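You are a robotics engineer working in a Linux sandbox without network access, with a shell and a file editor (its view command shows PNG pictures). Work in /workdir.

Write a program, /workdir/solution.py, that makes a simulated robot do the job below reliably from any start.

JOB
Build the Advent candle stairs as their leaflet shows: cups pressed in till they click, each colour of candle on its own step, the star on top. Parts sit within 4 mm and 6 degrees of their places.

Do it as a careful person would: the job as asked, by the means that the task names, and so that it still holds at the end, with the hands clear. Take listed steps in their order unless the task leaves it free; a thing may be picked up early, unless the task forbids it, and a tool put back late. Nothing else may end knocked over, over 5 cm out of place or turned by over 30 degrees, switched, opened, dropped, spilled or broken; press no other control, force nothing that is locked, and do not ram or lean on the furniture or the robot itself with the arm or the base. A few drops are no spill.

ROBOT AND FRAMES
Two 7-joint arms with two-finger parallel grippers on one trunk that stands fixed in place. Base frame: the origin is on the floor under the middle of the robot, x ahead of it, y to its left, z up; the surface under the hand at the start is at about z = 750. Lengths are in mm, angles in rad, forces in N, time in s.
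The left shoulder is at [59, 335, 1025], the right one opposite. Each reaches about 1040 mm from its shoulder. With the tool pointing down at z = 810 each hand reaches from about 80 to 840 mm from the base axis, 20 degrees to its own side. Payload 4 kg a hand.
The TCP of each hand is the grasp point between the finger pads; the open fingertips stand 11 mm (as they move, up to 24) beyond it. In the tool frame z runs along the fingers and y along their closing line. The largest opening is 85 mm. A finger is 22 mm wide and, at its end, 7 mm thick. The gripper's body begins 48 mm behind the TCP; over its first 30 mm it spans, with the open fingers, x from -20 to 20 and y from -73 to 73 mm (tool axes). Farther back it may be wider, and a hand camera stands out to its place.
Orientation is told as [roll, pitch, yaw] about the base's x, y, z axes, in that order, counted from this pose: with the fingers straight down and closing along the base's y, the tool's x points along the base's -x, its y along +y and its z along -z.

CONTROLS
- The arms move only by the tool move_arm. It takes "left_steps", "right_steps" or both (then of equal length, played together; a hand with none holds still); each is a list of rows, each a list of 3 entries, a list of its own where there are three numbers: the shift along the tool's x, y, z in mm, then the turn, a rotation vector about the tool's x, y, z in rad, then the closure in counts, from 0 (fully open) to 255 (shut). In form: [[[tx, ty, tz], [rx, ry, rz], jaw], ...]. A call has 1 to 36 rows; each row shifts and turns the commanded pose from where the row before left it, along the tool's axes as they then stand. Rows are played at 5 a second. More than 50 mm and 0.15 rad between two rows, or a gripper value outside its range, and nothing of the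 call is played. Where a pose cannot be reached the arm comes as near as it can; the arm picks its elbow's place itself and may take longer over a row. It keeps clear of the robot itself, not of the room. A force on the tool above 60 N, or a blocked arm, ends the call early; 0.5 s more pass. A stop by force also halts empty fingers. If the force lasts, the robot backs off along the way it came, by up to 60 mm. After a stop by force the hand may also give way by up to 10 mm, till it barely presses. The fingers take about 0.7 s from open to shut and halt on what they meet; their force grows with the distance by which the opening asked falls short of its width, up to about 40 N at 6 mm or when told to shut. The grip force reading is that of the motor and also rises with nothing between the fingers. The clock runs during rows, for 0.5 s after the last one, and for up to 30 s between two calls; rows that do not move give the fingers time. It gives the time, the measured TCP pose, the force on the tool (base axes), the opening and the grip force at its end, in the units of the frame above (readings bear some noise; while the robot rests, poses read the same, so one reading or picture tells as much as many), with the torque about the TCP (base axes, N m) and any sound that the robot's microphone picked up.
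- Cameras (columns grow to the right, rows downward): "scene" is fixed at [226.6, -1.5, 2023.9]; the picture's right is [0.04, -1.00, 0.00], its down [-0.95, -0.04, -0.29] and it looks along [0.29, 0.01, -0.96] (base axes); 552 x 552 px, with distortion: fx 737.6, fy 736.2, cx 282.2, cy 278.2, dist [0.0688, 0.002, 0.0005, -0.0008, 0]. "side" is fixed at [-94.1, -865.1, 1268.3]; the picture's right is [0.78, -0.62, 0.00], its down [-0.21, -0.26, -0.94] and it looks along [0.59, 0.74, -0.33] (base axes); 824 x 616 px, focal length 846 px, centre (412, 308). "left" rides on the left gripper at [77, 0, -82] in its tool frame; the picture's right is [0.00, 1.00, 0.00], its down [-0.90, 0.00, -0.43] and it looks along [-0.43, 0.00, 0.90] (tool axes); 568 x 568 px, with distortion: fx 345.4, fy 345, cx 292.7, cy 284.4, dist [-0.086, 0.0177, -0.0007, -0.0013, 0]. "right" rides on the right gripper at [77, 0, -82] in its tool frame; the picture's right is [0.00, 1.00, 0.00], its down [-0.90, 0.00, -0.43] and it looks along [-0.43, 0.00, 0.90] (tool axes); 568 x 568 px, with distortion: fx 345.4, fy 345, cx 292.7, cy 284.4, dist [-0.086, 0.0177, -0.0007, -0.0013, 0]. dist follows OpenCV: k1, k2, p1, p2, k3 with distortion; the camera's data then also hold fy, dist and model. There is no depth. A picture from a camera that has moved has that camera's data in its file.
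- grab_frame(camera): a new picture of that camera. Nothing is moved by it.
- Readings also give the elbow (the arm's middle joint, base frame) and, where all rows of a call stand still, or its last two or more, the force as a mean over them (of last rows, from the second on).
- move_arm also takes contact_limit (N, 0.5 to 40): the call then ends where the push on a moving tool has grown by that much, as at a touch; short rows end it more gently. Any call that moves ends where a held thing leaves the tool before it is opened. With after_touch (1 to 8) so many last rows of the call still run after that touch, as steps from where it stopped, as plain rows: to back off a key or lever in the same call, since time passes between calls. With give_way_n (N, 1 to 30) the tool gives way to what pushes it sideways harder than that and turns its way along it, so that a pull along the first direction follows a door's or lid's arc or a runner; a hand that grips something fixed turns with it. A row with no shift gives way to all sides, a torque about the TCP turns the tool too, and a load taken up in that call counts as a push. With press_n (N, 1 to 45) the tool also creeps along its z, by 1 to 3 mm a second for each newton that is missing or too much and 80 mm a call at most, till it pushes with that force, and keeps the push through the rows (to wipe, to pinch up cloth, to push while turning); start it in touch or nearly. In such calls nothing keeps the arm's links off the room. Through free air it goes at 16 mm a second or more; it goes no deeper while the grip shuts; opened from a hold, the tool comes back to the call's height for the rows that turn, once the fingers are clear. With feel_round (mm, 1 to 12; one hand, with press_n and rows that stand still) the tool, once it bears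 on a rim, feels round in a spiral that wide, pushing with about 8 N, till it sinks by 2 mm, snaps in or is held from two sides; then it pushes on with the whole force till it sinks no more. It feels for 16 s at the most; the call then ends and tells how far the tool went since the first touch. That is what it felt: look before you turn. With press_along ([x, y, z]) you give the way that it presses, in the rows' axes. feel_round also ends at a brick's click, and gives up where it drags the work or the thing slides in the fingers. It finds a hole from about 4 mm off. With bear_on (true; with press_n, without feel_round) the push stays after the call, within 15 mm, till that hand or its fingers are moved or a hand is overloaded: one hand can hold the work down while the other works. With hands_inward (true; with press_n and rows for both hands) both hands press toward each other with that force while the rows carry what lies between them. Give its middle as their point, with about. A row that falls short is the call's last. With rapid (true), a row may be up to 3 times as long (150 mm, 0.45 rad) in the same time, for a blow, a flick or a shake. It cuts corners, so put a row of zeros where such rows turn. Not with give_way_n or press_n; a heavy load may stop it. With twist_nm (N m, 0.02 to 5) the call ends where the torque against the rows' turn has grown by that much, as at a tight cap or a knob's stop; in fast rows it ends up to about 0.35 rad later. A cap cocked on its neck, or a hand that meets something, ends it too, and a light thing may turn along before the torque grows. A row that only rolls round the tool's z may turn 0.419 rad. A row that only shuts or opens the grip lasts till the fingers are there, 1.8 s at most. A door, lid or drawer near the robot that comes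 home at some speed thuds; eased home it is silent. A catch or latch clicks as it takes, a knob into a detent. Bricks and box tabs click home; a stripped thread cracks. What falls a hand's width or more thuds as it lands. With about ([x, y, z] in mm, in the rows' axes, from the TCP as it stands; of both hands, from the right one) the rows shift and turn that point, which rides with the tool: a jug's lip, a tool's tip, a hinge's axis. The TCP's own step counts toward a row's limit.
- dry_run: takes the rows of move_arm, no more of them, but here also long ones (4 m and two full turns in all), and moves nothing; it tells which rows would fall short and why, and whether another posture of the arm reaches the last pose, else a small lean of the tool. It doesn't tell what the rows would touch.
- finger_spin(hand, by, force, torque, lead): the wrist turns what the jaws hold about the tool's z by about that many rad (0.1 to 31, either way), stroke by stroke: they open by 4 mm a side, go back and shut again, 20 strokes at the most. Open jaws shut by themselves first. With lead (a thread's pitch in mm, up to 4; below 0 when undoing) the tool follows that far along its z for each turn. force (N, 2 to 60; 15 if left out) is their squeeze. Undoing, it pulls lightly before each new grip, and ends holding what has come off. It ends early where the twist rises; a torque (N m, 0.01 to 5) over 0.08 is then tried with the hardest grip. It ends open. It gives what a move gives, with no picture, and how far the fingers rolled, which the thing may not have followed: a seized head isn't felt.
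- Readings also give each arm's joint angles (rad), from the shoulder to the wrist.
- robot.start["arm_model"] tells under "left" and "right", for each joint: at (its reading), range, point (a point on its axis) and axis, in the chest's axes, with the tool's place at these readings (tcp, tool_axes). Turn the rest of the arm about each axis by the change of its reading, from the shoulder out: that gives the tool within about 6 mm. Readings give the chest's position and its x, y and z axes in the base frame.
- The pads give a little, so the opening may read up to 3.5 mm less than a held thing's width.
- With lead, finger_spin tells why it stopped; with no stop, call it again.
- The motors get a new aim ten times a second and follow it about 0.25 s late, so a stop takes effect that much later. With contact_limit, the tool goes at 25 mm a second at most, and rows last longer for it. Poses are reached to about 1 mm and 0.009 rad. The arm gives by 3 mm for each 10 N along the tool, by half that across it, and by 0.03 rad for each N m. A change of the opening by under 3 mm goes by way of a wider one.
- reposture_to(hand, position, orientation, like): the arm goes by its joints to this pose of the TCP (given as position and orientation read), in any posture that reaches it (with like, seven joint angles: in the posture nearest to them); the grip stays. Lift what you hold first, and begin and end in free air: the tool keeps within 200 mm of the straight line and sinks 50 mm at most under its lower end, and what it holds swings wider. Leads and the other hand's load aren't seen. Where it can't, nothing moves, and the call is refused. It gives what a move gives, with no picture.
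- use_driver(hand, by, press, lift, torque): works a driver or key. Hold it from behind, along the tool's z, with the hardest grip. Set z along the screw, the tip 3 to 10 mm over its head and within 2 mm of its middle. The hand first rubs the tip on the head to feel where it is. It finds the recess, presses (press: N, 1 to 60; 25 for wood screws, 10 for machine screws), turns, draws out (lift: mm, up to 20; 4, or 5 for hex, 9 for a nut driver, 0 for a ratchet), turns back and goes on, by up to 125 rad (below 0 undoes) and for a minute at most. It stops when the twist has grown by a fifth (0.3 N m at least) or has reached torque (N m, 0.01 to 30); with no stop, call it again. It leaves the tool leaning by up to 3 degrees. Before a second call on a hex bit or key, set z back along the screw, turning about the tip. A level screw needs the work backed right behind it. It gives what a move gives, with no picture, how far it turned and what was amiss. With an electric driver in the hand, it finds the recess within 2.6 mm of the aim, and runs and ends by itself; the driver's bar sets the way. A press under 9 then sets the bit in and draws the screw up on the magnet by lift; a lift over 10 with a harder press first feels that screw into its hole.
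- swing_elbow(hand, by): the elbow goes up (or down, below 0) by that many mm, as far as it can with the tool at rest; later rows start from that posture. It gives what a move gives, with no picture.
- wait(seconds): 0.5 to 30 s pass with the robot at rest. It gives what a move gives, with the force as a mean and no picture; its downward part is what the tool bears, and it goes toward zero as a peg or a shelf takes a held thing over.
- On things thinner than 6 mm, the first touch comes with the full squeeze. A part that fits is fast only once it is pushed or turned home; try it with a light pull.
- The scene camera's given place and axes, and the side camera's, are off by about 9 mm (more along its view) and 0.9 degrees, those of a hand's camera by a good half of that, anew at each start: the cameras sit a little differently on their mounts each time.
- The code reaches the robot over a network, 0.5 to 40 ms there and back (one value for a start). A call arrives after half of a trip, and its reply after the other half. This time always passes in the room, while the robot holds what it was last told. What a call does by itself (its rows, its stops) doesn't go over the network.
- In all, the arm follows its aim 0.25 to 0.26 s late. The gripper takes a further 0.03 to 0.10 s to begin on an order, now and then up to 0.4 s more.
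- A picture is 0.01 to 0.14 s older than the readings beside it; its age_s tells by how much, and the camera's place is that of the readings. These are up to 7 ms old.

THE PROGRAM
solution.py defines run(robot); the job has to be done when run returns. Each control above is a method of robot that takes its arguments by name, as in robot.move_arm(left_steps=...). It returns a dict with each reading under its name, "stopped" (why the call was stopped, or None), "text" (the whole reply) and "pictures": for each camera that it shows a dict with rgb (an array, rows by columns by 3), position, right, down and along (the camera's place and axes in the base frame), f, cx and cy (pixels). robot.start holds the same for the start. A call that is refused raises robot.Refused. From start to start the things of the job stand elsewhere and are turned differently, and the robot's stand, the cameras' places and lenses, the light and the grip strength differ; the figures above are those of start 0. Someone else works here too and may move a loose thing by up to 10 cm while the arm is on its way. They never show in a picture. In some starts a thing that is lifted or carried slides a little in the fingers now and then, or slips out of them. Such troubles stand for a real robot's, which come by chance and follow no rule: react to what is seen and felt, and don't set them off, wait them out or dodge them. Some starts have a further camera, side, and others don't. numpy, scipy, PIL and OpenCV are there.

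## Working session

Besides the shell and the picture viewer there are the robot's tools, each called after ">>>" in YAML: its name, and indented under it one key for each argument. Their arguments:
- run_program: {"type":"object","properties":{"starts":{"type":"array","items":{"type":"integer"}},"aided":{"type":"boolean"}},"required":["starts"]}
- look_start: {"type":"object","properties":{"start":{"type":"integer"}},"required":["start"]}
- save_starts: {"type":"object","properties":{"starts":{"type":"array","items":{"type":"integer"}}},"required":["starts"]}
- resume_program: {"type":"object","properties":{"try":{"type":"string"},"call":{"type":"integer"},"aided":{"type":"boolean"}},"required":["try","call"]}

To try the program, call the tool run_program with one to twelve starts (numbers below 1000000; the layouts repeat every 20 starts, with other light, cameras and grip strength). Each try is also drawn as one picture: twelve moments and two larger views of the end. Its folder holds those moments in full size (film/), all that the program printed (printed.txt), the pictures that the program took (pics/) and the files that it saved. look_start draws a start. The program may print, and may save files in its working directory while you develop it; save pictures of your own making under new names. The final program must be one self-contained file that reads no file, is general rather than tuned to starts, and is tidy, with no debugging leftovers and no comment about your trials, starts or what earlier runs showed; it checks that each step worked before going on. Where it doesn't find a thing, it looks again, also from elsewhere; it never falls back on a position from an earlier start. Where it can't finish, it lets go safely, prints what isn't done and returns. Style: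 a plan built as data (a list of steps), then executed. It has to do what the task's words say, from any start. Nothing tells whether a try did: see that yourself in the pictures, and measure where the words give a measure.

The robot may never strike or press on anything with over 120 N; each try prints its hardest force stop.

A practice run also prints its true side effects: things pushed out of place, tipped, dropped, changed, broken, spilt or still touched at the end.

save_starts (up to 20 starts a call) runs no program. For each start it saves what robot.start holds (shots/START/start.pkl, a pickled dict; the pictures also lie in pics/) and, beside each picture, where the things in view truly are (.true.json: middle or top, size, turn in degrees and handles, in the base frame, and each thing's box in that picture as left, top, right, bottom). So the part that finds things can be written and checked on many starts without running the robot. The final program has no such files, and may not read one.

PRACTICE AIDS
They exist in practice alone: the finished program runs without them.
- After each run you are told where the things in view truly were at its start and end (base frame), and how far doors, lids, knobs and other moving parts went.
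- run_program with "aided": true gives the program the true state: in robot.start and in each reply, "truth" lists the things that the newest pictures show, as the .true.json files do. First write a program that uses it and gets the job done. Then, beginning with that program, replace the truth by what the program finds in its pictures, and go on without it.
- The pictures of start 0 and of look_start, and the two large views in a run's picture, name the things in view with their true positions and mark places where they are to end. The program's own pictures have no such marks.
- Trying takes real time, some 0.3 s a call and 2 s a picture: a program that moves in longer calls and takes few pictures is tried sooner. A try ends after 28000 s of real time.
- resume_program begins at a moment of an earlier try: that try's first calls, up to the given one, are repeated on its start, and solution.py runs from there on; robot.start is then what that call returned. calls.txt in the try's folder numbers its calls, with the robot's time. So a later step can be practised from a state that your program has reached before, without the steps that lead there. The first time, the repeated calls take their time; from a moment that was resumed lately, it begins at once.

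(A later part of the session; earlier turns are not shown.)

>>> run_program:
  starts: [172,173,174,175,176,177,178,179,180,181]

```text
start 172: the program ran to its end; ended at 521 s after 323 calls; force stops 0; side effects: none; picture: runs/032_start172/film.png
truly, at the start (base frame, mm): stepped holder middle [545.0, 8.0, 786.0], turned 96.0 degrees; advent candle middle [492.0, 255.0, 808.0], turned 114.0 degrees; advent candle middle [553.0, -222.0, 808.0], turned 69.0 degrees; advent candle middle [442.0, 232.0, 808.0], turned 114.0 degrees; advent candle middle [542.0, 277.0, 808.0], turned 114.0 degrees; wooden star middle [478.0, -194.0, 808.0], turned -111.0 degrees; candle cup middle [361.0, -187.0, 768.0], turned -152.0 degrees; candle cup middle [336.0, 260.0, 768.0], turned -66.0 degrees; candle cup middle [445.0, -53.0, 766.0], turned 92.0 degrees; candle cup middle [289.0, 5.0, 768.0], turned -87.0 degrees; star block middle [515.0, -208.0, 765.0], turned -111.0 degrees; mould seal middle [490.0, -390.0, 770.0], turned 90.0 degrees; seal rest middle [490.0, -390.0, 761.0], turned 90.0 degrees; lower mould half middle [390.0, -430.0, 770.0], turned 90.0 degrees; candle block middle [492.0, 255.0, 765.0], turned -66.0 degrees; cup block middle [384.0, 45.0, 761.0], turned -82.0 degrees
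truly, at the end (base frame, mm): stepped holder middle [545.0, 7.0, 786.0], turned 96.0 degrees; advent candle middle [557.0, -88.0, 828.0], turned 111.0 degrees; advent candle middle [551.0, -40.0, 840.0], turned 81.0 degrees; advent candle middle [545.0, 7.0, 852.0], turned 111.0 degrees; advent candle middle [541.0, 55.0, 864.0], turned 112.0 degrees; wooden star middle [535.0, 102.0, 850.0], turned -84.0 degrees; candle cup middle [556.0, -88.0, 780.0], turned -161.0 degrees; candle cup middle [540.0, 55.0, 816.0], turned -75.0 degrees; candle cup middle [551.0, -41.0, 792.0], turned 175.0 degrees; candle cup middle [545.0, 7.0, 804.0], turned -81.0 degrees; wick pin middle [530.0, -679.0, 807.0], turned 90.0 degrees; upper mould half middle [370.0, -550.0, 774.0], turned 90.0 degrees; red tape gun middle [458.0, 487.0, 779.0], turned 5.0 degrees; brown carton right bottom flap middle [360.0, 690.0, 754.0], turned to -0.0 degrees (shut 90.0, open 0.0); brown carton back bottom flap middle [356.0, 720.0, 761.0], turned to 0.0 degrees (shut 90.0, open 0.0); brown carton right wall middle [440.0, 690.0, 754.0], turned to 2.0 degrees (shut 90.0, open 0.0)
truly, parts that move: brown carton right bottom flap turns from 90 (shut) to 0 (open) degrees: -0 at the start, -0 to -0 on the way, -0 at the end; brown carton back bottom flap turns from 90 (shut) to 0 (open) degrees: 0 at the start, 0 to 0 on the way, 0 at the end; brown carton right wall turns from 90 (shut) to 0 (open) degrees: 2 at the start, 2 to 2 on the way, 2 at the end; brown carton back wall turns from 90 (shut) to 0 (open) degrees: 178 at the start, 178 to 178 on the way, 178 at the end
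The candle stairs are built.

start 173: the program ran to its end; ended at 716 s after 408 calls; force stops 0; side effects: none; picture: runs/032_start173/film.png
truly, at the start (base frame, mm): stepped holder middle [527.0, -17.0, 786.0], turned -107.0 degrees; advent candle middle [506.0, 223.0, 808.0], turned 95.0 degrees; advent candle middle [549.0, -213.0, 808.0], turned 90.0 degrees; advent candle middle [451.0, 219.0, 808.0], turned 95.0 degrees; advent candle middle [561.0, 227.0, 808.0], turned 95.0 degrees; wooden star middle [469.0, -212.0, 808.0], turned -90.0 degrees; candle cup middle [651.0, -78.0, 768.0], turned -69.0 degrees; candle cup middle [491.0, -327.0, 768.0], turned -78.0 degrees; candle cup middle [342.0, -49.0, 766.0], turned 59.0 degrees; candle cup middle [655.0, -268.0, 768.0], turned 48.0 degrees; star block middle [509.0, -213.0, 765.0], turned -90.0 degrees; candle block middle [506.0, 223.0, 765.0], turned -85.0 degrees; mould seal middle [540.0, -440.0, 770.0], turned 90.0 degrees; cup block middle [388.0, -48.0, 761.0], turned -101.0 degrees; seal rest middle [540.0, -440.0, 761.0], turned 90.0 degrees; lower mould half middle [440.0, -480.0, 770.0], turned 90.0 degrees
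truly, at the end (base frame, mm): stepped holder middle [526.0, -17.0, 786.0], turned -107.0 degrees; advent candle middle [555.0, 75.0, 828.0], turned 88.0 degrees; advent candle middle [540.0, 29.0, 840.0], turned 88.0 degrees; advent candle middle [526.0, -17.0, 852.0], turned 88.0 degrees; advent candle middle [512.0, -64.0, 864.0], turned 88.0 degrees; wooden star middle [499.0, -109.0, 850.0], turned -107.0 degrees; candle cup middle [512.0, -63.0, 816.0], turned -152.0 degrees; candle cup middle [526.0, -17.0, 804.0], turned -79.0 degrees; candle cup middle [554.0, 75.0, 780.0], turned 143.0 degrees; candle cup middle [540.0, 29.0, 792.0], turned 45.0 degrees; upper mould half middle [420.0, -600.0, 774.0], turned 90.0 degrees; brown carton back bottom flap middle [406.0, 670.0, 761.0], turned to 0.0 degrees (shut 90.0, open 0.0); brown carton right bottom flap middle [410.0, 640.0, 754.0], turned to -0.0 degrees (shut 90.0, open 0.0); lower mould half middle [440.0, -480.0, 770.0], turned 90.0 degrees; wick pin middle [580.0, -729.0, 807.0], turned 90.0 degrees; brown carton back wall middle [490.0, 670.0, 761.0], turned to 178.0 degrees (shut 90.0, open 0.0)
truly, parts that move: brown carton back bottom flap turns from 90 (shut) to 0 (open) degrees: 0 at the start, 0 to 0 on the way, 0 at the end; brown carton right bottom flap turns from 90 (shut) to 0 (open) degrees: -0 at the start, -0 to -0 on the way, -0 at the end; brown carton back wall turns from 90 (shut) to 0 (open) degrees: 178 at the start, 178 to 178 on the way, 178 at the end; brown carton right wall turns from 90 (shut) to 0 (open) degrees: 2 at the start, 2 to 2 on the way, 2 at the end
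cup on step 1: the cup has slipped out of the right hand
The candle stairs are built.

start 174: the program ran to its end; ended at 722 s after 413 calls; force stops 0; side effects: none; picture: runs/032_start174/film.png
truly, at the start (base frame, mm): stepped holder middle [544.0, 39.0, 786.0], turned 113.0 degrees; advent candle middle [464.0, 246.0, 808.0], turned 71.0 degrees; advent candle middle [519.0, -211.0, 808.0], turned 94.0 degrees; advent candle middle [412.0, 264.0, 808.0], turned 71.0 degrees; advent candle middle [516.0, 228.0, 808.0], turned 71.0 degrees; wooden star middle [439.0, -216.0, 808.0], turned -86.0 degrees; candle cup middle [356.0, -129.0, 768.0], turned 120.0 degrees; candle cup middle [419.0, -120.0, 768.0], turned -4.0 degrees; candle cup middle [545.0, -122.0, 768.0], turned 4.0 degrees; candle cup middle [478.0, -136.0, 768.0], turned 92.0 degrees; star block middle [479.0, -214.0, 765.0], turned -86.0 degrees; candle block middle [464.0, 246.0, 765.0], turned -109.0 degrees; cup block middle [410.0, 20.0, 761.0], turned -90.0 degrees; mould seal middle [540.0, -390.0, 770.0], turned 90.0 degrees; seal rest middle [540.0, -390.0, 761.0], turned 90.0 degrees; lower mould half middle [440.0, -430.0, 770.0], turned 90.0 degrees
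truly, at the end (base frame, mm): stepped holder middle [543.0, 39.0, 786.0], turned 112.0 degrees; advent candle middle [579.0, -50.0, 828.0], turned 67.0 degrees; advent candle middle [561.0, -6.0, 840.0], turned 98.0 degrees; advent candle middle [543.0, 39.0, 852.0], turned 67.0 degrees; advent candle middle [524.0, 83.0, 864.0], turned 68.0 degrees; wooden star middle [506.0, 127.0, 850.0], turned -68.0 degrees; candle cup middle [543.0, 39.0, 804.0], turned 127.0 degrees; candle cup middle [525.0, 83.0, 816.0], turned -70.0 degrees; candle cup middle [579.0, -50.0, 780.0], turned -5.0 degrees; candle cup middle [561.0, -6.0, 792.0], turned 114.0 degrees; upper mould half middle [420.0, -550.0, 774.0], turned 90.0 degrees; wick pin middle [580.0, -679.0, 807.0], turned 90.0 degrees; red tape gun middle [508.0, 487.0, 779.0], turned 5.0 degrees; lower mould half middle [440.0, -430.0, 770.0], turned 90.0 degrees; pin block middle [580.0, -680.0, 767.0], turned -90.0 degrees; brown carton right top flap middle [570.0, 690.0, 754.0], turned to -0.0 degrees (shut 90.0, open 0.0)
truly, parts that move: brown carton right top flap turns from 90 (shut) to 0 (open) degrees: -0 at the start, -0 to -0 on the way, -0 at the end; brown carton back top flap turns from 90 (shut) to 0 (open) degrees: 0 at the start, 0 to 0 on the way, 0 at the end; brown carton right bottom flap turns from 90 (shut) to 0 (open) degrees: -0 at the start, -0 to -0 on the way, -0 at the end; brown carton back bottom flap turns from 90 (shut) to 0 (open) degrees: 0 at the start, 0 to 0 on the way, 0 at the end
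cup on step 3: the cup is not where it was seen
The candle stairs are built.

start 175: the program ran to its end; ended at 539 s after 335 calls; force stops 0; side effects: none; picture: runs/032_start175/film.png
truly, at the start (base frame, mm): stepped holder middle [493.0, -87.0, 786.0], turned -76.0 degrees; advent candle middle [383.0, 169.0, 808.0], turned 104.0 degrees; advent candle middle [516.0, -326.0, 808.0], turned 111.0 degrees; advent candle middle [329.0, 156.0, 808.0], turned 104.0 degrees; advent candle middle [436.0, 182.0, 808.0], turned 104.0 degrees; wooden star middle [441.0, -355.0, 808.0], turned -69.0 degrees; candle cup middle [384.0, -238.0, 768.0], turned -18.0 degrees; candle cup middle [390.0, 6.0, 768.0], turned 16.0 degrees; candle cup middle [290.0, 77.0, 768.0], turned 58.0 degrees; candle cup middle [321.0, -325.0, 768.0], turned 164.0 degrees; star block middle [479.0, -341.0, 765.0], turned -69.0 degrees; mould seal middle [440.0, -490.0, 770.0], turned 90.0 degrees; seal rest middle [440.0, -490.0, 761.0], turned 90.0 degrees; lower mould half middle [340.0, -530.0, 770.0], turned 90.0 degrees; candle block middle [383.0, 169.0, 765.0], turned -76.0 degrees; ball mould leaflet middle [689.0, -640.0, 883.0], turned -90.0 degrees
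truly, at the end (base frame, mm): stepped holder middle [492.0, -89.0, 786.0], turned -76.0 degrees; advent candle middle [470.0, 4.0, 828.0], turned 103.0 degrees; advent candle middle [481.0, -42.0, 840.0], turned 119.0 degrees; advent candle middle [492.0, -90.0, 852.0], turned 104.0 degrees; advent candle middle [504.0, -136.0, 864.0], turned 103.0 degrees; wooden star middle [515.0, -182.0, 850.0], turned 104.0 degrees; candle cup middle [492.0, -89.0, 804.0], turned -17.0 degrees; candle cup middle [481.0, -42.0, 792.0], turned 14.0 degrees; candle cup middle [470.0, 4.0, 780.0], turned 57.0 degrees; candle cup middle [504.0, -136.0, 816.0], turned 103.0 degrees; lower mould half middle [340.0, -530.0, 770.0], turned 90.0 degrees; upper mould half middle [320.0, -650.0, 774.0], turned 90.0 degrees; brown carton back wall middle [390.0, 620.0, 761.0], turned to 178.0 degrees (shut 90.0, open 0.0); wick pin middle [480.0, -779.0, 807.0], turned 90.0 degrees; brown carton back bottom flap middle [306.0, 620.0, 761.0], turned to 0.0 degrees (shut 90.0, open 0.0); brown carton right wall middle [390.0, 590.0, 754.0], turned to 2.0 degrees (shut 90.0, open 0.0)
truly, parts that move: brown carton back wall turns from 90 (shut) to 0 (open) degrees: 178 at the start, 178 to 178 on the way, 178 at the end; brown carton back bottom flap turns from 90 (shut) to 0 (open) degrees: 0 at the start, 0 to 0 on the way, 0 at the end; brown carton right wall turns from 90 (shut) to 0 (open) degrees: 2 at the start, 2 to 2 on the way, 2 at the end; brown carton right bottom flap turns from 90 (shut) to 0 (open) degrees: -0 at the start, -0 to -0 on the way, -0 at the end; brown carton back top flap turns from 90 (shut) to 0 (open) degrees: 0 at the start, 0 to 0 on the way, 0 at the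 end; brown carton right top flap turns from 90 (shut) to 0 (open) degrees: -0 at the start, -0 to -0 on the way, -0 at the end
The candle stairs are built.

start 176: the program ran to its end; ended at 543 s after 325 calls; force stops 0; side effects: none; picture: runs/032_start176/film.png
truly, at the start (base frame, mm): stepped holder middle [550.0, -38.0, 786.0], turned 102.0 degrees; advent candle middle [491.0, 244.0, 808.0], turned 59.0 degrees; advent candle middle [462.0, -278.0, 808.0], turned 88.0 degrees; advent candle middle [444.0, 272.0, 808.0], turned 59.0 degrees; advent candle middle [539.0, 216.0, 808.0], turned 59.0 degrees; wooden star middle [382.0, -276.0, 808.0], turned -92.0 degrees; candle cup middle [295.0, -63.0, 768.0], turned -69.0 degrees; candle cup middle [438.0, -118.0, 768.0], turned -176.0 degrees; candle cup middle [557.0, -277.0, 768.0], turned -89.0 degrees; candle cup middle [435.0, 87.0, 768.0], turned -97.0 degrees; candle block middle [491.0, 244.0, 765.0], turned -121.0 degrees; cup block middle [360.0, -30.0, 761.0], turned -90.0 degrees; star block middle [422.0, -277.0, 765.0], turned -92.0 degrees; candle stairs leaflet middle [748.0, 4.0, 883.0], turned -93.0 degrees; mould seal middle [490.0, -440.0, 770.0], turned 90.0 degrees; seal rest middle [490.0, -440.0, 761.0], turned 90.0 degrees
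truly, at the end (base frame, mm): stepped holder middle [549.0, -39.0, 786.0], turned 102.0 degrees; advent candle middle [568.0, -133.0, 828.0], turned 42.0 degrees; advent candle middle [559.0, -86.0, 840.0], turned 87.0 degrees; advent candle middle [549.0, -39.0, 852.0], turned 56.0 degrees; advent candle middle [540.0, 8.0, 864.0], turned 56.0 degrees; wooden star middle [530.0, 55.0, 850.0], turned -78.0 degrees; candle cup middle [549.0, -39.0, 804.0], turned -116.0 degrees; candle cup middle [559.0, -86.0, 792.0], turned 179.0 degrees; candle cup middle [569.0, -133.0, 780.0], turned -86.0 degrees; candle cup middle [540.0, 8.0, 816.0], turned -101.0 degrees; upper mould half middle [370.0, -600.0, 774.0], turned 90.0 degrees; wick pin middle [530.0, -729.0, 807.0], turned 90.0 degrees; lower mould half middle [390.0, -480.0, 770.0], turned 90.0 degrees; brown carton back wall middle [440.0, 670.0, 761.0], turned to 178.0 degrees (shut 90.0, open 0.0); brown carton right wall middle [440.0, 640.0, 754.0], turned to 2.0 degrees (shut 90.0, open 0.0); red tape gun middle [458.0, 437.0, 779.0], turned 5.0 degrees
truly, parts that move: brown carton back wall turns from 90 (shut) to 0 (open) degrees: 178 at the start, 178 to 178 on the way, 178 at the end; brown carton right wall turns from 90 (shut) to 0 (open) degrees: 2 at the start, 2 to 2 on the way, 2 at the end; brown carton right top flap turns from 90 (shut) to 0 (open) degrees: -0 at the start, -0 to -0 on the way, -0 at the end; brown carton back top flap turns from 90 (shut) to 0 (open) degrees: 0 at the start, 0 to 0 on the way, 0 at the end; brown carton back bottom flap turns from 90 (shut) to 0 (open) degrees: 0 at the start, 0 to 0 on the way, 0 at the end; brown carton right bottom flap turns from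 90 (shut) to 0 (open) degrees: -0 at the start, -0 to -0 on the way, -0 at the end
The candle stairs are built.

start 177: the program ran to its end; ended at 643 s after 387 calls; force stops 0; side effects: none; picture: runs/032_start177/film.png
truly, at the start (base frame, mm): stepped holder middle [494.0, 31.0, 786.0], turned 108.0 degrees; advent candle middle [471.0, 212.0, 808.0], turned 98.0 degrees; advent candle middle [549.0, -195.0, 808.0], turned 112.0 degrees; advent candle middle [417.0, 205.0, 808.0], turned 98.0 degrees; advent candle middle [525.0, 220.0, 808.0], turned 98.0 degrees; wooden star middle [474.0, -224.0, 808.0], turned -68.0 degrees; candle cup middle [294.0, 233.0, 768.0], turned 164.0 degrees; candle cup middle [383.0, 299.0, 768.0], turned -10.0 degrees; candle cup middle [380.0, 87.0, 768.0], turned 105.0 degrees; candle cup middle [391.0, -171.0, 768.0], turned 91.0 degrees; candle block middle [471.0, 212.0, 765.0], turned -82.0 degrees; red tape gun middle [408.0, 487.0, 779.0], turned 5.0 degrees; star block middle [511.0, -210.0, 765.0], turned -68.0 degrees; candle stairs leaflet middle [712.0, 14.0, 883.0], turned -89.0 degrees; cup block middle [310.0, 20.0, 761.0], turned -90.0 degrees; brown carton right top flap middle [470.0, 690.0, 754.0], turned to -0.0 degrees (shut 90.0, open 0.0)
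truly, at the end (base frame, mm): stepped holder middle [494.0, 31.0, 786.0], turned 107.0 degrees; advent candle middle [522.0, -60.0, 828.0], turned 93.0 degrees; advent candle middle [508.0, -14.0, 840.0], turned 123.0 degrees; advent candle middle [494.0, 31.0, 852.0], turned 92.0 degrees; advent candle middle [480.0, 77.0, 864.0], turned 92.0 degrees; wooden star middle [465.0, 123.0, 850.0], turned -73.0 degrees; candle cup middle [494.0, 31.0, 804.0], turned 62.0 degrees; candle cup middle [479.0, 77.0, 816.0], turned -10.0 degrees; candle cup middle [508.0, -14.0, 792.0], turned 33.0 degrees; candle cup middle [522.0, -60.0, 780.0], turned 113.0 degrees; wick pin middle [480.0, -679.0, 807.0], turned 90.0 degrees; upper mould half middle [320.0, -550.0, 774.0], turned 90.0 degrees; red tape gun middle [408.0, 487.0, 779.0], turned 5.0 degrees; brown carton right wall middle [390.0, 690.0, 754.0], turned to 2.0 degrees (shut 90.0, open 0.0); brown carton right bottom flap middle [310.0, 690.0, 754.0], turned to -0.0 degrees (shut 90.0, open 0.0); brown carton back wall middle [390.0, 720.0, 761.0], turned to 178.0 degrees (shut 90.0, open 0.0)
truly, parts that move: brown carton right top flap turns from 90 (shut) to 0 (open) degrees: -0 at the start, -0 to -0 on the way, -0 at the end; brown carton right wall turns from 90 (shut) to 0 (open) degrees: 2 at the start, 2 to 2 on the way, 2 at the end; brown carton right bottom flap turns from 90 (shut) to 0 (open) degrees: -0 at the start, -0 to -0 on the way, -0 at the end; brown carton back wall turns from 90 (shut) to 0 (open) degrees: 178 at the start, 178 to 178 on the way, 178 at the end; brown carton back bottom flap turns from 90 (shut) to 0 (open) degrees: 0 at the start, 0 to 0 on the way, 0 at the end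; brown carton back top flap turns from 90 (shut) to 0 (open) degrees: 0 at the start, 0 to 0 on the way, 0 at the end
cup on step 1: the cup is not where it was seen
The candle stairs are built.

start 178: the program ran to its end; ended at 526 s after 328 calls; force stops 0; side effects: none; picture: runs/032_start178/film.png
truly, at the start (base frame, mm): stepped holder middle [548.0, 5.0, 786.0], turned -78.0 degrees; advent candle middle [364.0, 226.0, 808.0], turned 82.0 degrees; advent candle middle [597.0, -250.0, 808.0], turned 71.0 degrees; advent candle middle [309.0, 234.0, 808.0], turned 82.0 degrees; advent candle middle [418.0, 218.0, 808.0], turned 82.0 degrees; wooden star middle [522.0, -224.0, 808.0], turned -109.0 degrees; candle cup middle [359.0, -84.0, 766.0], turned 163.0 degrees; candle cup middle [609.0, 177.0, 768.0], turned 147.0 degrees; candle cup middle [300.0, 22.0, 768.0], turned -28.0 degrees; candle cup middle [447.0, 8.0, 768.0], turned 90.0 degrees; candle block middle [364.0, 226.0, 765.0], turned -98.0 degrees; star block middle [560.0, -237.0, 765.0], turned -109.0 degrees; cup block middle [364.0, 48.0, 761.0], turned -91.0 degrees; mould seal middle [490.0, -390.0, 770.0], turned 90.0 degrees; seal rest middle [490.0, -390.0, 761.0], turned 90.0 degrees; lower mould half middle [390.0, -430.0, 770.0], turned 90.0 degrees
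truly, at the end (base frame, mm): stepped holder middle [548.0, 5.0, 786.0], turned -77.0 degrees; advent candle middle [527.0, 99.0, 828.0], turned 88.0 degrees; advent candle middle [537.0, 53.0, 840.0], turned 72.0 degrees; advent candle middle [548.0, 6.0, 852.0], turned 147.0 degrees; advent candle middle [558.0, -42.0, 864.0], turned 88.0 degrees; wooden star middle [569.0, -88.0, 850.0], turned -77.0 degrees; candle cup middle [558.0, -41.0, 816.0], turned 178.0 degrees; candle cup middle [527.0, 99.0, 780.0], turned 143.0 degrees; candle cup middle [537.0, 52.0, 792.0], turned -91.0 degrees; candle cup middle [548.0, 5.0, 804.0], turned 86.0 degrees; wick pin middle [530.0, -679.0, 807.0], turned 90.0 degrees; upper mould half middle [370.0, -550.0, 774.0], turned 90.0 degrees; red tape gun middle [458.0, 487.0, 779.0], turned 5.0 degrees; brown carton right bottom flap middle [360.0, 690.0, 754.0], turned to -0.0 degrees (shut 90.0, open 0.0); brown carton back bottom flap middle [356.0, 720.0, 761.0], turned to 0.0 degrees (shut 90.0, open 0.0); brown carton right wall middle [440.0, 690.0, 754.0], turned to 2.0 degrees (shut 90.0, open 0.0)
truly, parts that move: brown carton back top flap turns from 90 (shut) to 0 (open) degrees: 0 at the start, 0 to 0 on the way, 0 at the end; brown carton right bottom flap turns from 90 (shut) to 0 (open) degrees: -0 at the start, -0 to -0 on the way, -0 at the end; brown carton back bottom flap turns from 90 (shut) to 0 (open) degrees: 0 at the start, 0 to 0 on the way, 0 at the end; brown carton right wall turns from 90 (shut) to 0 (open) degrees: 2 at the start, 2 to 2 on the way, 2 at the end
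The candle stairs are built.

start 179: the program ran to its end; ended at 560 s after 336 calls; force stops 0; side effects: none; picture: runs/032_start179/film.png
truly, at the start (base frame, mm): stepped holder middle [564.0, 15.0, 786.0], turned -99.0 degrees; advent candle middle [457.0, 219.0, 808.0], turned 114.0 degrees; advent candle middle [642.0, -206.0, 808.0], turned 83.0 degrees; advent candle middle [406.0, 196.0, 808.0], turned 114.0 degrees; advent candle middle [507.0, 241.0, 808.0], turned 114.0 degrees; wooden star middle [563.0, -196.0, 808.0], turned -97.0 degrees; candle cup middle [478.0, -95.0, 768.0], turned -179.0 degrees; candle cup middle [465.0, -302.0, 768.0], turned 178.0 degrees; candle cup middle [469.0, 121.0, 768.0], turned -5.0 degrees; candle cup middle [485.0, -244.0, 768.0], turned 95.0 degrees; star block middle [602.0, -201.0, 765.0], turned -97.0 degrees; cup block middle [410.0, -30.0, 761.0], turned -90.0 degrees; candle block middle [457.0, 219.0, 765.0], turned -66.0 degrees; mould seal middle [540.0, -440.0, 770.0], turned 90.0 degrees; seal rest middle [540.0, -440.0, 761.0], turned 90.0 degrees; lower mould half middle [440.0, -480.0, 770.0], turned 90.0 degrees
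truly, at the end (base frame, mm): stepped holder middle [563.0, 15.0, 786.0], turned -98.0 degrees; advent candle middle [577.0, 110.0, 828.0], turned 112.0 degrees; advent candle middle [570.0, 62.0, 840.0], turned 82.0 degrees; advent candle middle [563.0, 14.0, 852.0], turned 112.0 degrees; advent candle middle [557.0, -33.0, 864.0], turned 112.0 degrees; wooden star middle [549.0, -80.0, 850.0], turned 82.0 degrees; candle cup middle [570.0, 62.0, 792.0], turned -128.0 degrees; candle cup middle [556.0, -33.0, 816.0], turned -175.0 degrees; candle cup middle [577.0, 110.0, 780.0], turned -1.0 degrees; candle cup middle [563.0, 15.0, 804.0], turned 104.0 degrees; upper mould half middle [420.0, -600.0, 774.0], turned 90.0 degrees; brown carton back bottom flap middle [406.0, 670.0, 761.0], turned to 0.0 degrees (shut 90.0, open 0.0); brown carton right bottom flap middle [410.0, 640.0, 754.0], turned to -0.0 degrees (shut 90.0, open 0.0); lower mould half middle [440.0, -480.0, 770.0], turned 90.0 degrees; wick pin middle [579.0, -729.0, 807.0], turned 90.0 degrees; brown carton back wall middle [490.0, 670.0, 761.0], turned to 178.0 degrees (shut 90.0, open 0.0)
truly, parts that move: brown carton back bottom flap turns from 90 (shut) to 0 (open) degrees: 0 at the start, 0 to 0 on the way, 0 at the end; brown carton right bottom flap turns from 90 (shut) to 0 (open) degrees: -0 at the start, -0 to -0 on the way, -0 at the end; brown carton back wall turns from 90 (shut) to 0 (open) degrees: 178 at the start, 178 to 178 on the way, 178 at the end; brown carton right wall turns from 90 (shut) to 0 (open) degrees: 2 at the start, 2 to 2 on the way, 2 at the end
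The candle stairs are built.

start 180: the program ran to its end; ended at 530 s after 322 calls; force stops 0; side effects: none; picture: runs/032_start180/film.png
truly, at the start (base frame, mm): stepped holder middle [611.0, -47.0, 786.0], turned -87.0 degrees; advent candle middle [581.0, 240.0, 808.0], turned 73.0 degrees; advent candle middle [674.0, -251.0, 808.0], turned 97.0 degrees; advent candle middle [528.0, 256.0, 808.0], turned 73.0 degrees; advent candle middle [633.0, 224.0, 808.0], turned 73.0 degrees; wooden star middle [594.0, -261.0, 808.0], turned -83.0 degrees; candle cup middle [659.0, 132.0, 768.0], turned -110.0 degrees; candle cup middle [431.0, 216.0, 768.0], turned -176.0 degrees; candle cup middle [399.0, -35.0, 768.0], turned -101.0 degrees; candle cup middle [464.0, -234.0, 768.0], turned -142.0 degrees; candle block middle [581.0, 240.0, 765.0], turned -107.0 degrees; red tape gun middle [558.0, 437.0, 779.0], turned 5.0 degrees; cup block middle [460.0, -30.0, 761.0], turned -90.0 degrees; star block middle [634.0, -256.0, 765.0], turned -83.0 degrees; lower mould half middle [490.0, -480.0, 770.0], turned 90.0 degrees; mould seal middle [590.0, -440.0, 770.0], turned 90.0 degrees
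truly, at the end (base frame, mm): stepped holder middle [611.0, -47.0, 786.0], turned -87.0 degrees; advent candle middle [607.0, 49.0, 828.0], turned 78.0 degrees; advent candle middle [610.0, 1.0, 840.0], turned 108.0 degrees; advent candle middle [611.0, -47.0, 852.0], turned 78.0 degrees; advent candle middle [613.0, -95.0, 864.0], turned 63.0 degrees; wooden star middle [616.0, -143.0, 850.0], turned -87.0 degrees; candle cup middle [609.0, 1.0, 792.0], turned -121.0 degrees; candle cup middle [607.0, 49.0, 780.0], turned -175.0 degrees; candle cup middle [611.0, -47.0, 804.0], turned -24.0 degrees; candle cup middle [614.0, -95.0, 816.0], turned -140.0 degrees; upper mould half middle [470.0, -600.0, 774.0], turned 90.0 degrees; brown carton back bottom flap middle [456.0, 670.0, 761.0], turned to 0.0 degrees (shut 90.0, open 0.0); brown carton right bottom flap middle [460.0, 640.0, 754.0], turned to -0.0 degrees (shut 90.0, open 0.0); lower mould half middle [490.0, -480.0, 770.0], turned 90.0 degrees; brown carton back wall middle [540.0, 670.0, 761.0], turned to 178.0 degrees (shut 90.0, open 0.0); brown carton right wall middle [540.0, 640.0, 754.0], turned to 2.0 degrees (shut 90.0, open 0.0)
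truly, parts that move: brown carton back bottom flap turns from 90 (shut) to 0 (open) degrees: 0 at the start, 0 to 0 on the way, 0 at the end; brown carton right bottom flap turns from 90 (shut) to 0 (open) degrees: -0 at the start, -0 to -0 on the way, -0 at the end; brown carton back wall turns from 90 (shut) to 0 (open) degrees: 178 at the start, 178 to 178 on the way, 178 at the end; brown carton right wall turns from 90 (shut) to 0 (open) degrees: 2 at the start, 2 to 2 on the way, 2 at the end; brown carton front bottom flap turns from 90 (shut) to 0 (open) degrees: 0 at the start, 0 to 0 on the way, 0 at the end; brown carton right top flap turns from 90 (shut) to 0 (open) degrees: -0 at the start, -0 to -0 on the way, -0 at the end
The candle stairs are built.

start 181: the program ran to its end; ended at 940 s after 545 calls; force stops 0; side effects: none; picture: runs/032_start181/film.png
truly, at the start (base frame, mm): stepped holder middle [618.0, 80.0, 786.0], turned 96.0 degrees; advent candle middle [493.0, 331.0, 808.0], turned 77.0 degrees; advent candle middle [618.0, -110.0, 808.0], turned 109.0 degrees; advent candle middle [439.0, 344.0, 808.0], turned 77.0 degrees; advent candle middle [546.0, 318.0, 808.0], turned 77.0 degrees; wooden star middle [542.0, -135.0, 808.0], turned -71.0 degrees; candle cup middle [372.0, -185.0, 768.0], turned -121.0 degrees; candle cup middle [344.0, 22.0, 768.0], turned -32.0 degrees; candle cup middle [512.0, 126.0, 768.0], turned -79.0 degrees; candle cup middle [538.0, -241.0, 768.0], turned 117.0 degrees; candle block middle [493.0, 331.0, 765.0], turned -103.0 degrees; cup block middle [410.0, 70.0, 761.0], turned -90.0 degrees; star block middle [580.0, -122.0, 765.0], turned -71.0 degrees; candle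 stairs leaflet middle [792.0, 100.0, 883.0], turned -88.0 degrees; mould seal middle [540.0, -340.0, 770.0], turned 90.0 degrees; seal rest middle [540.0, -340.0, 761.0], turned 90.0 degrees
truly, at the end (base frame, mm): stepped holder middle [618.0, 80.0, 786.0], turned 96.0 degrees; advent candle middle [628.0, -16.0, 828.0], turned 71.0 degrees; advent candle middle [623.0, 32.0, 840.0], turned 111.0 degrees; advent candle middle [618.0, 80.0, 852.0], turned 92.0 degrees; advent candle middle [613.0, 127.0, 864.0], turned 75.0 degrees; wooden star middle [608.0, 175.0, 850.0], turned -84.0 degrees; candle cup middle [629.0, -16.0, 780.0], turned 170.0 degrees; candle cup middle [618.0, 80.0, 804.0], turned -23.0 degrees; candle cup middle [613.0, 127.0, 816.0], turned -128.0 degrees; candle cup middle [623.0, 32.0, 792.0], turned 47.0 degrees; wick pin middle [580.0, -629.0, 807.0], turned 90.0 degrees; upper mould half middle [420.0, -500.0, 774.0], turned 90.0 degrees; red tape gun middle [508.0, 537.0, 779.0], turned 5.0 degrees; brown carton right bottom flap middle [410.0, 740.0, 754.0], turned to -0.0 degrees (shut 90.0, open 0.0); brown carton back bottom flap middle [406.0, 770.0, 761.0], turned to 0.0 degrees (shut 90.0, open 0.0); brown carton right wall middle [490.0, 740.0, 754.0], turned to 2.0 degrees (shut 90.0, open 0.0)
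truly, parts that move: brown carton right bottom flap turns from 90 (shut) to 0 (open) degrees: -0 at the start, -0 to -0 on the way, -0 at the end; brown carton back bottom flap turns from 90 (shut) to 0 (open) degrees: 0 at the start, 0 to 0 on the way, 0 at the end; brown carton right wall turns from 90 (shut) to 0 (open) degrees: 2 at the start, 2 to 2 on the way, 2 at the end
cup on step 1: the cup has slipped out of the right hand
cup on step 3: the cup is not where it was seen
cup on step 4: the cup has slipped out of the left hand
cup on step 4: the holder is no longer there
The candle stairs are built.
```

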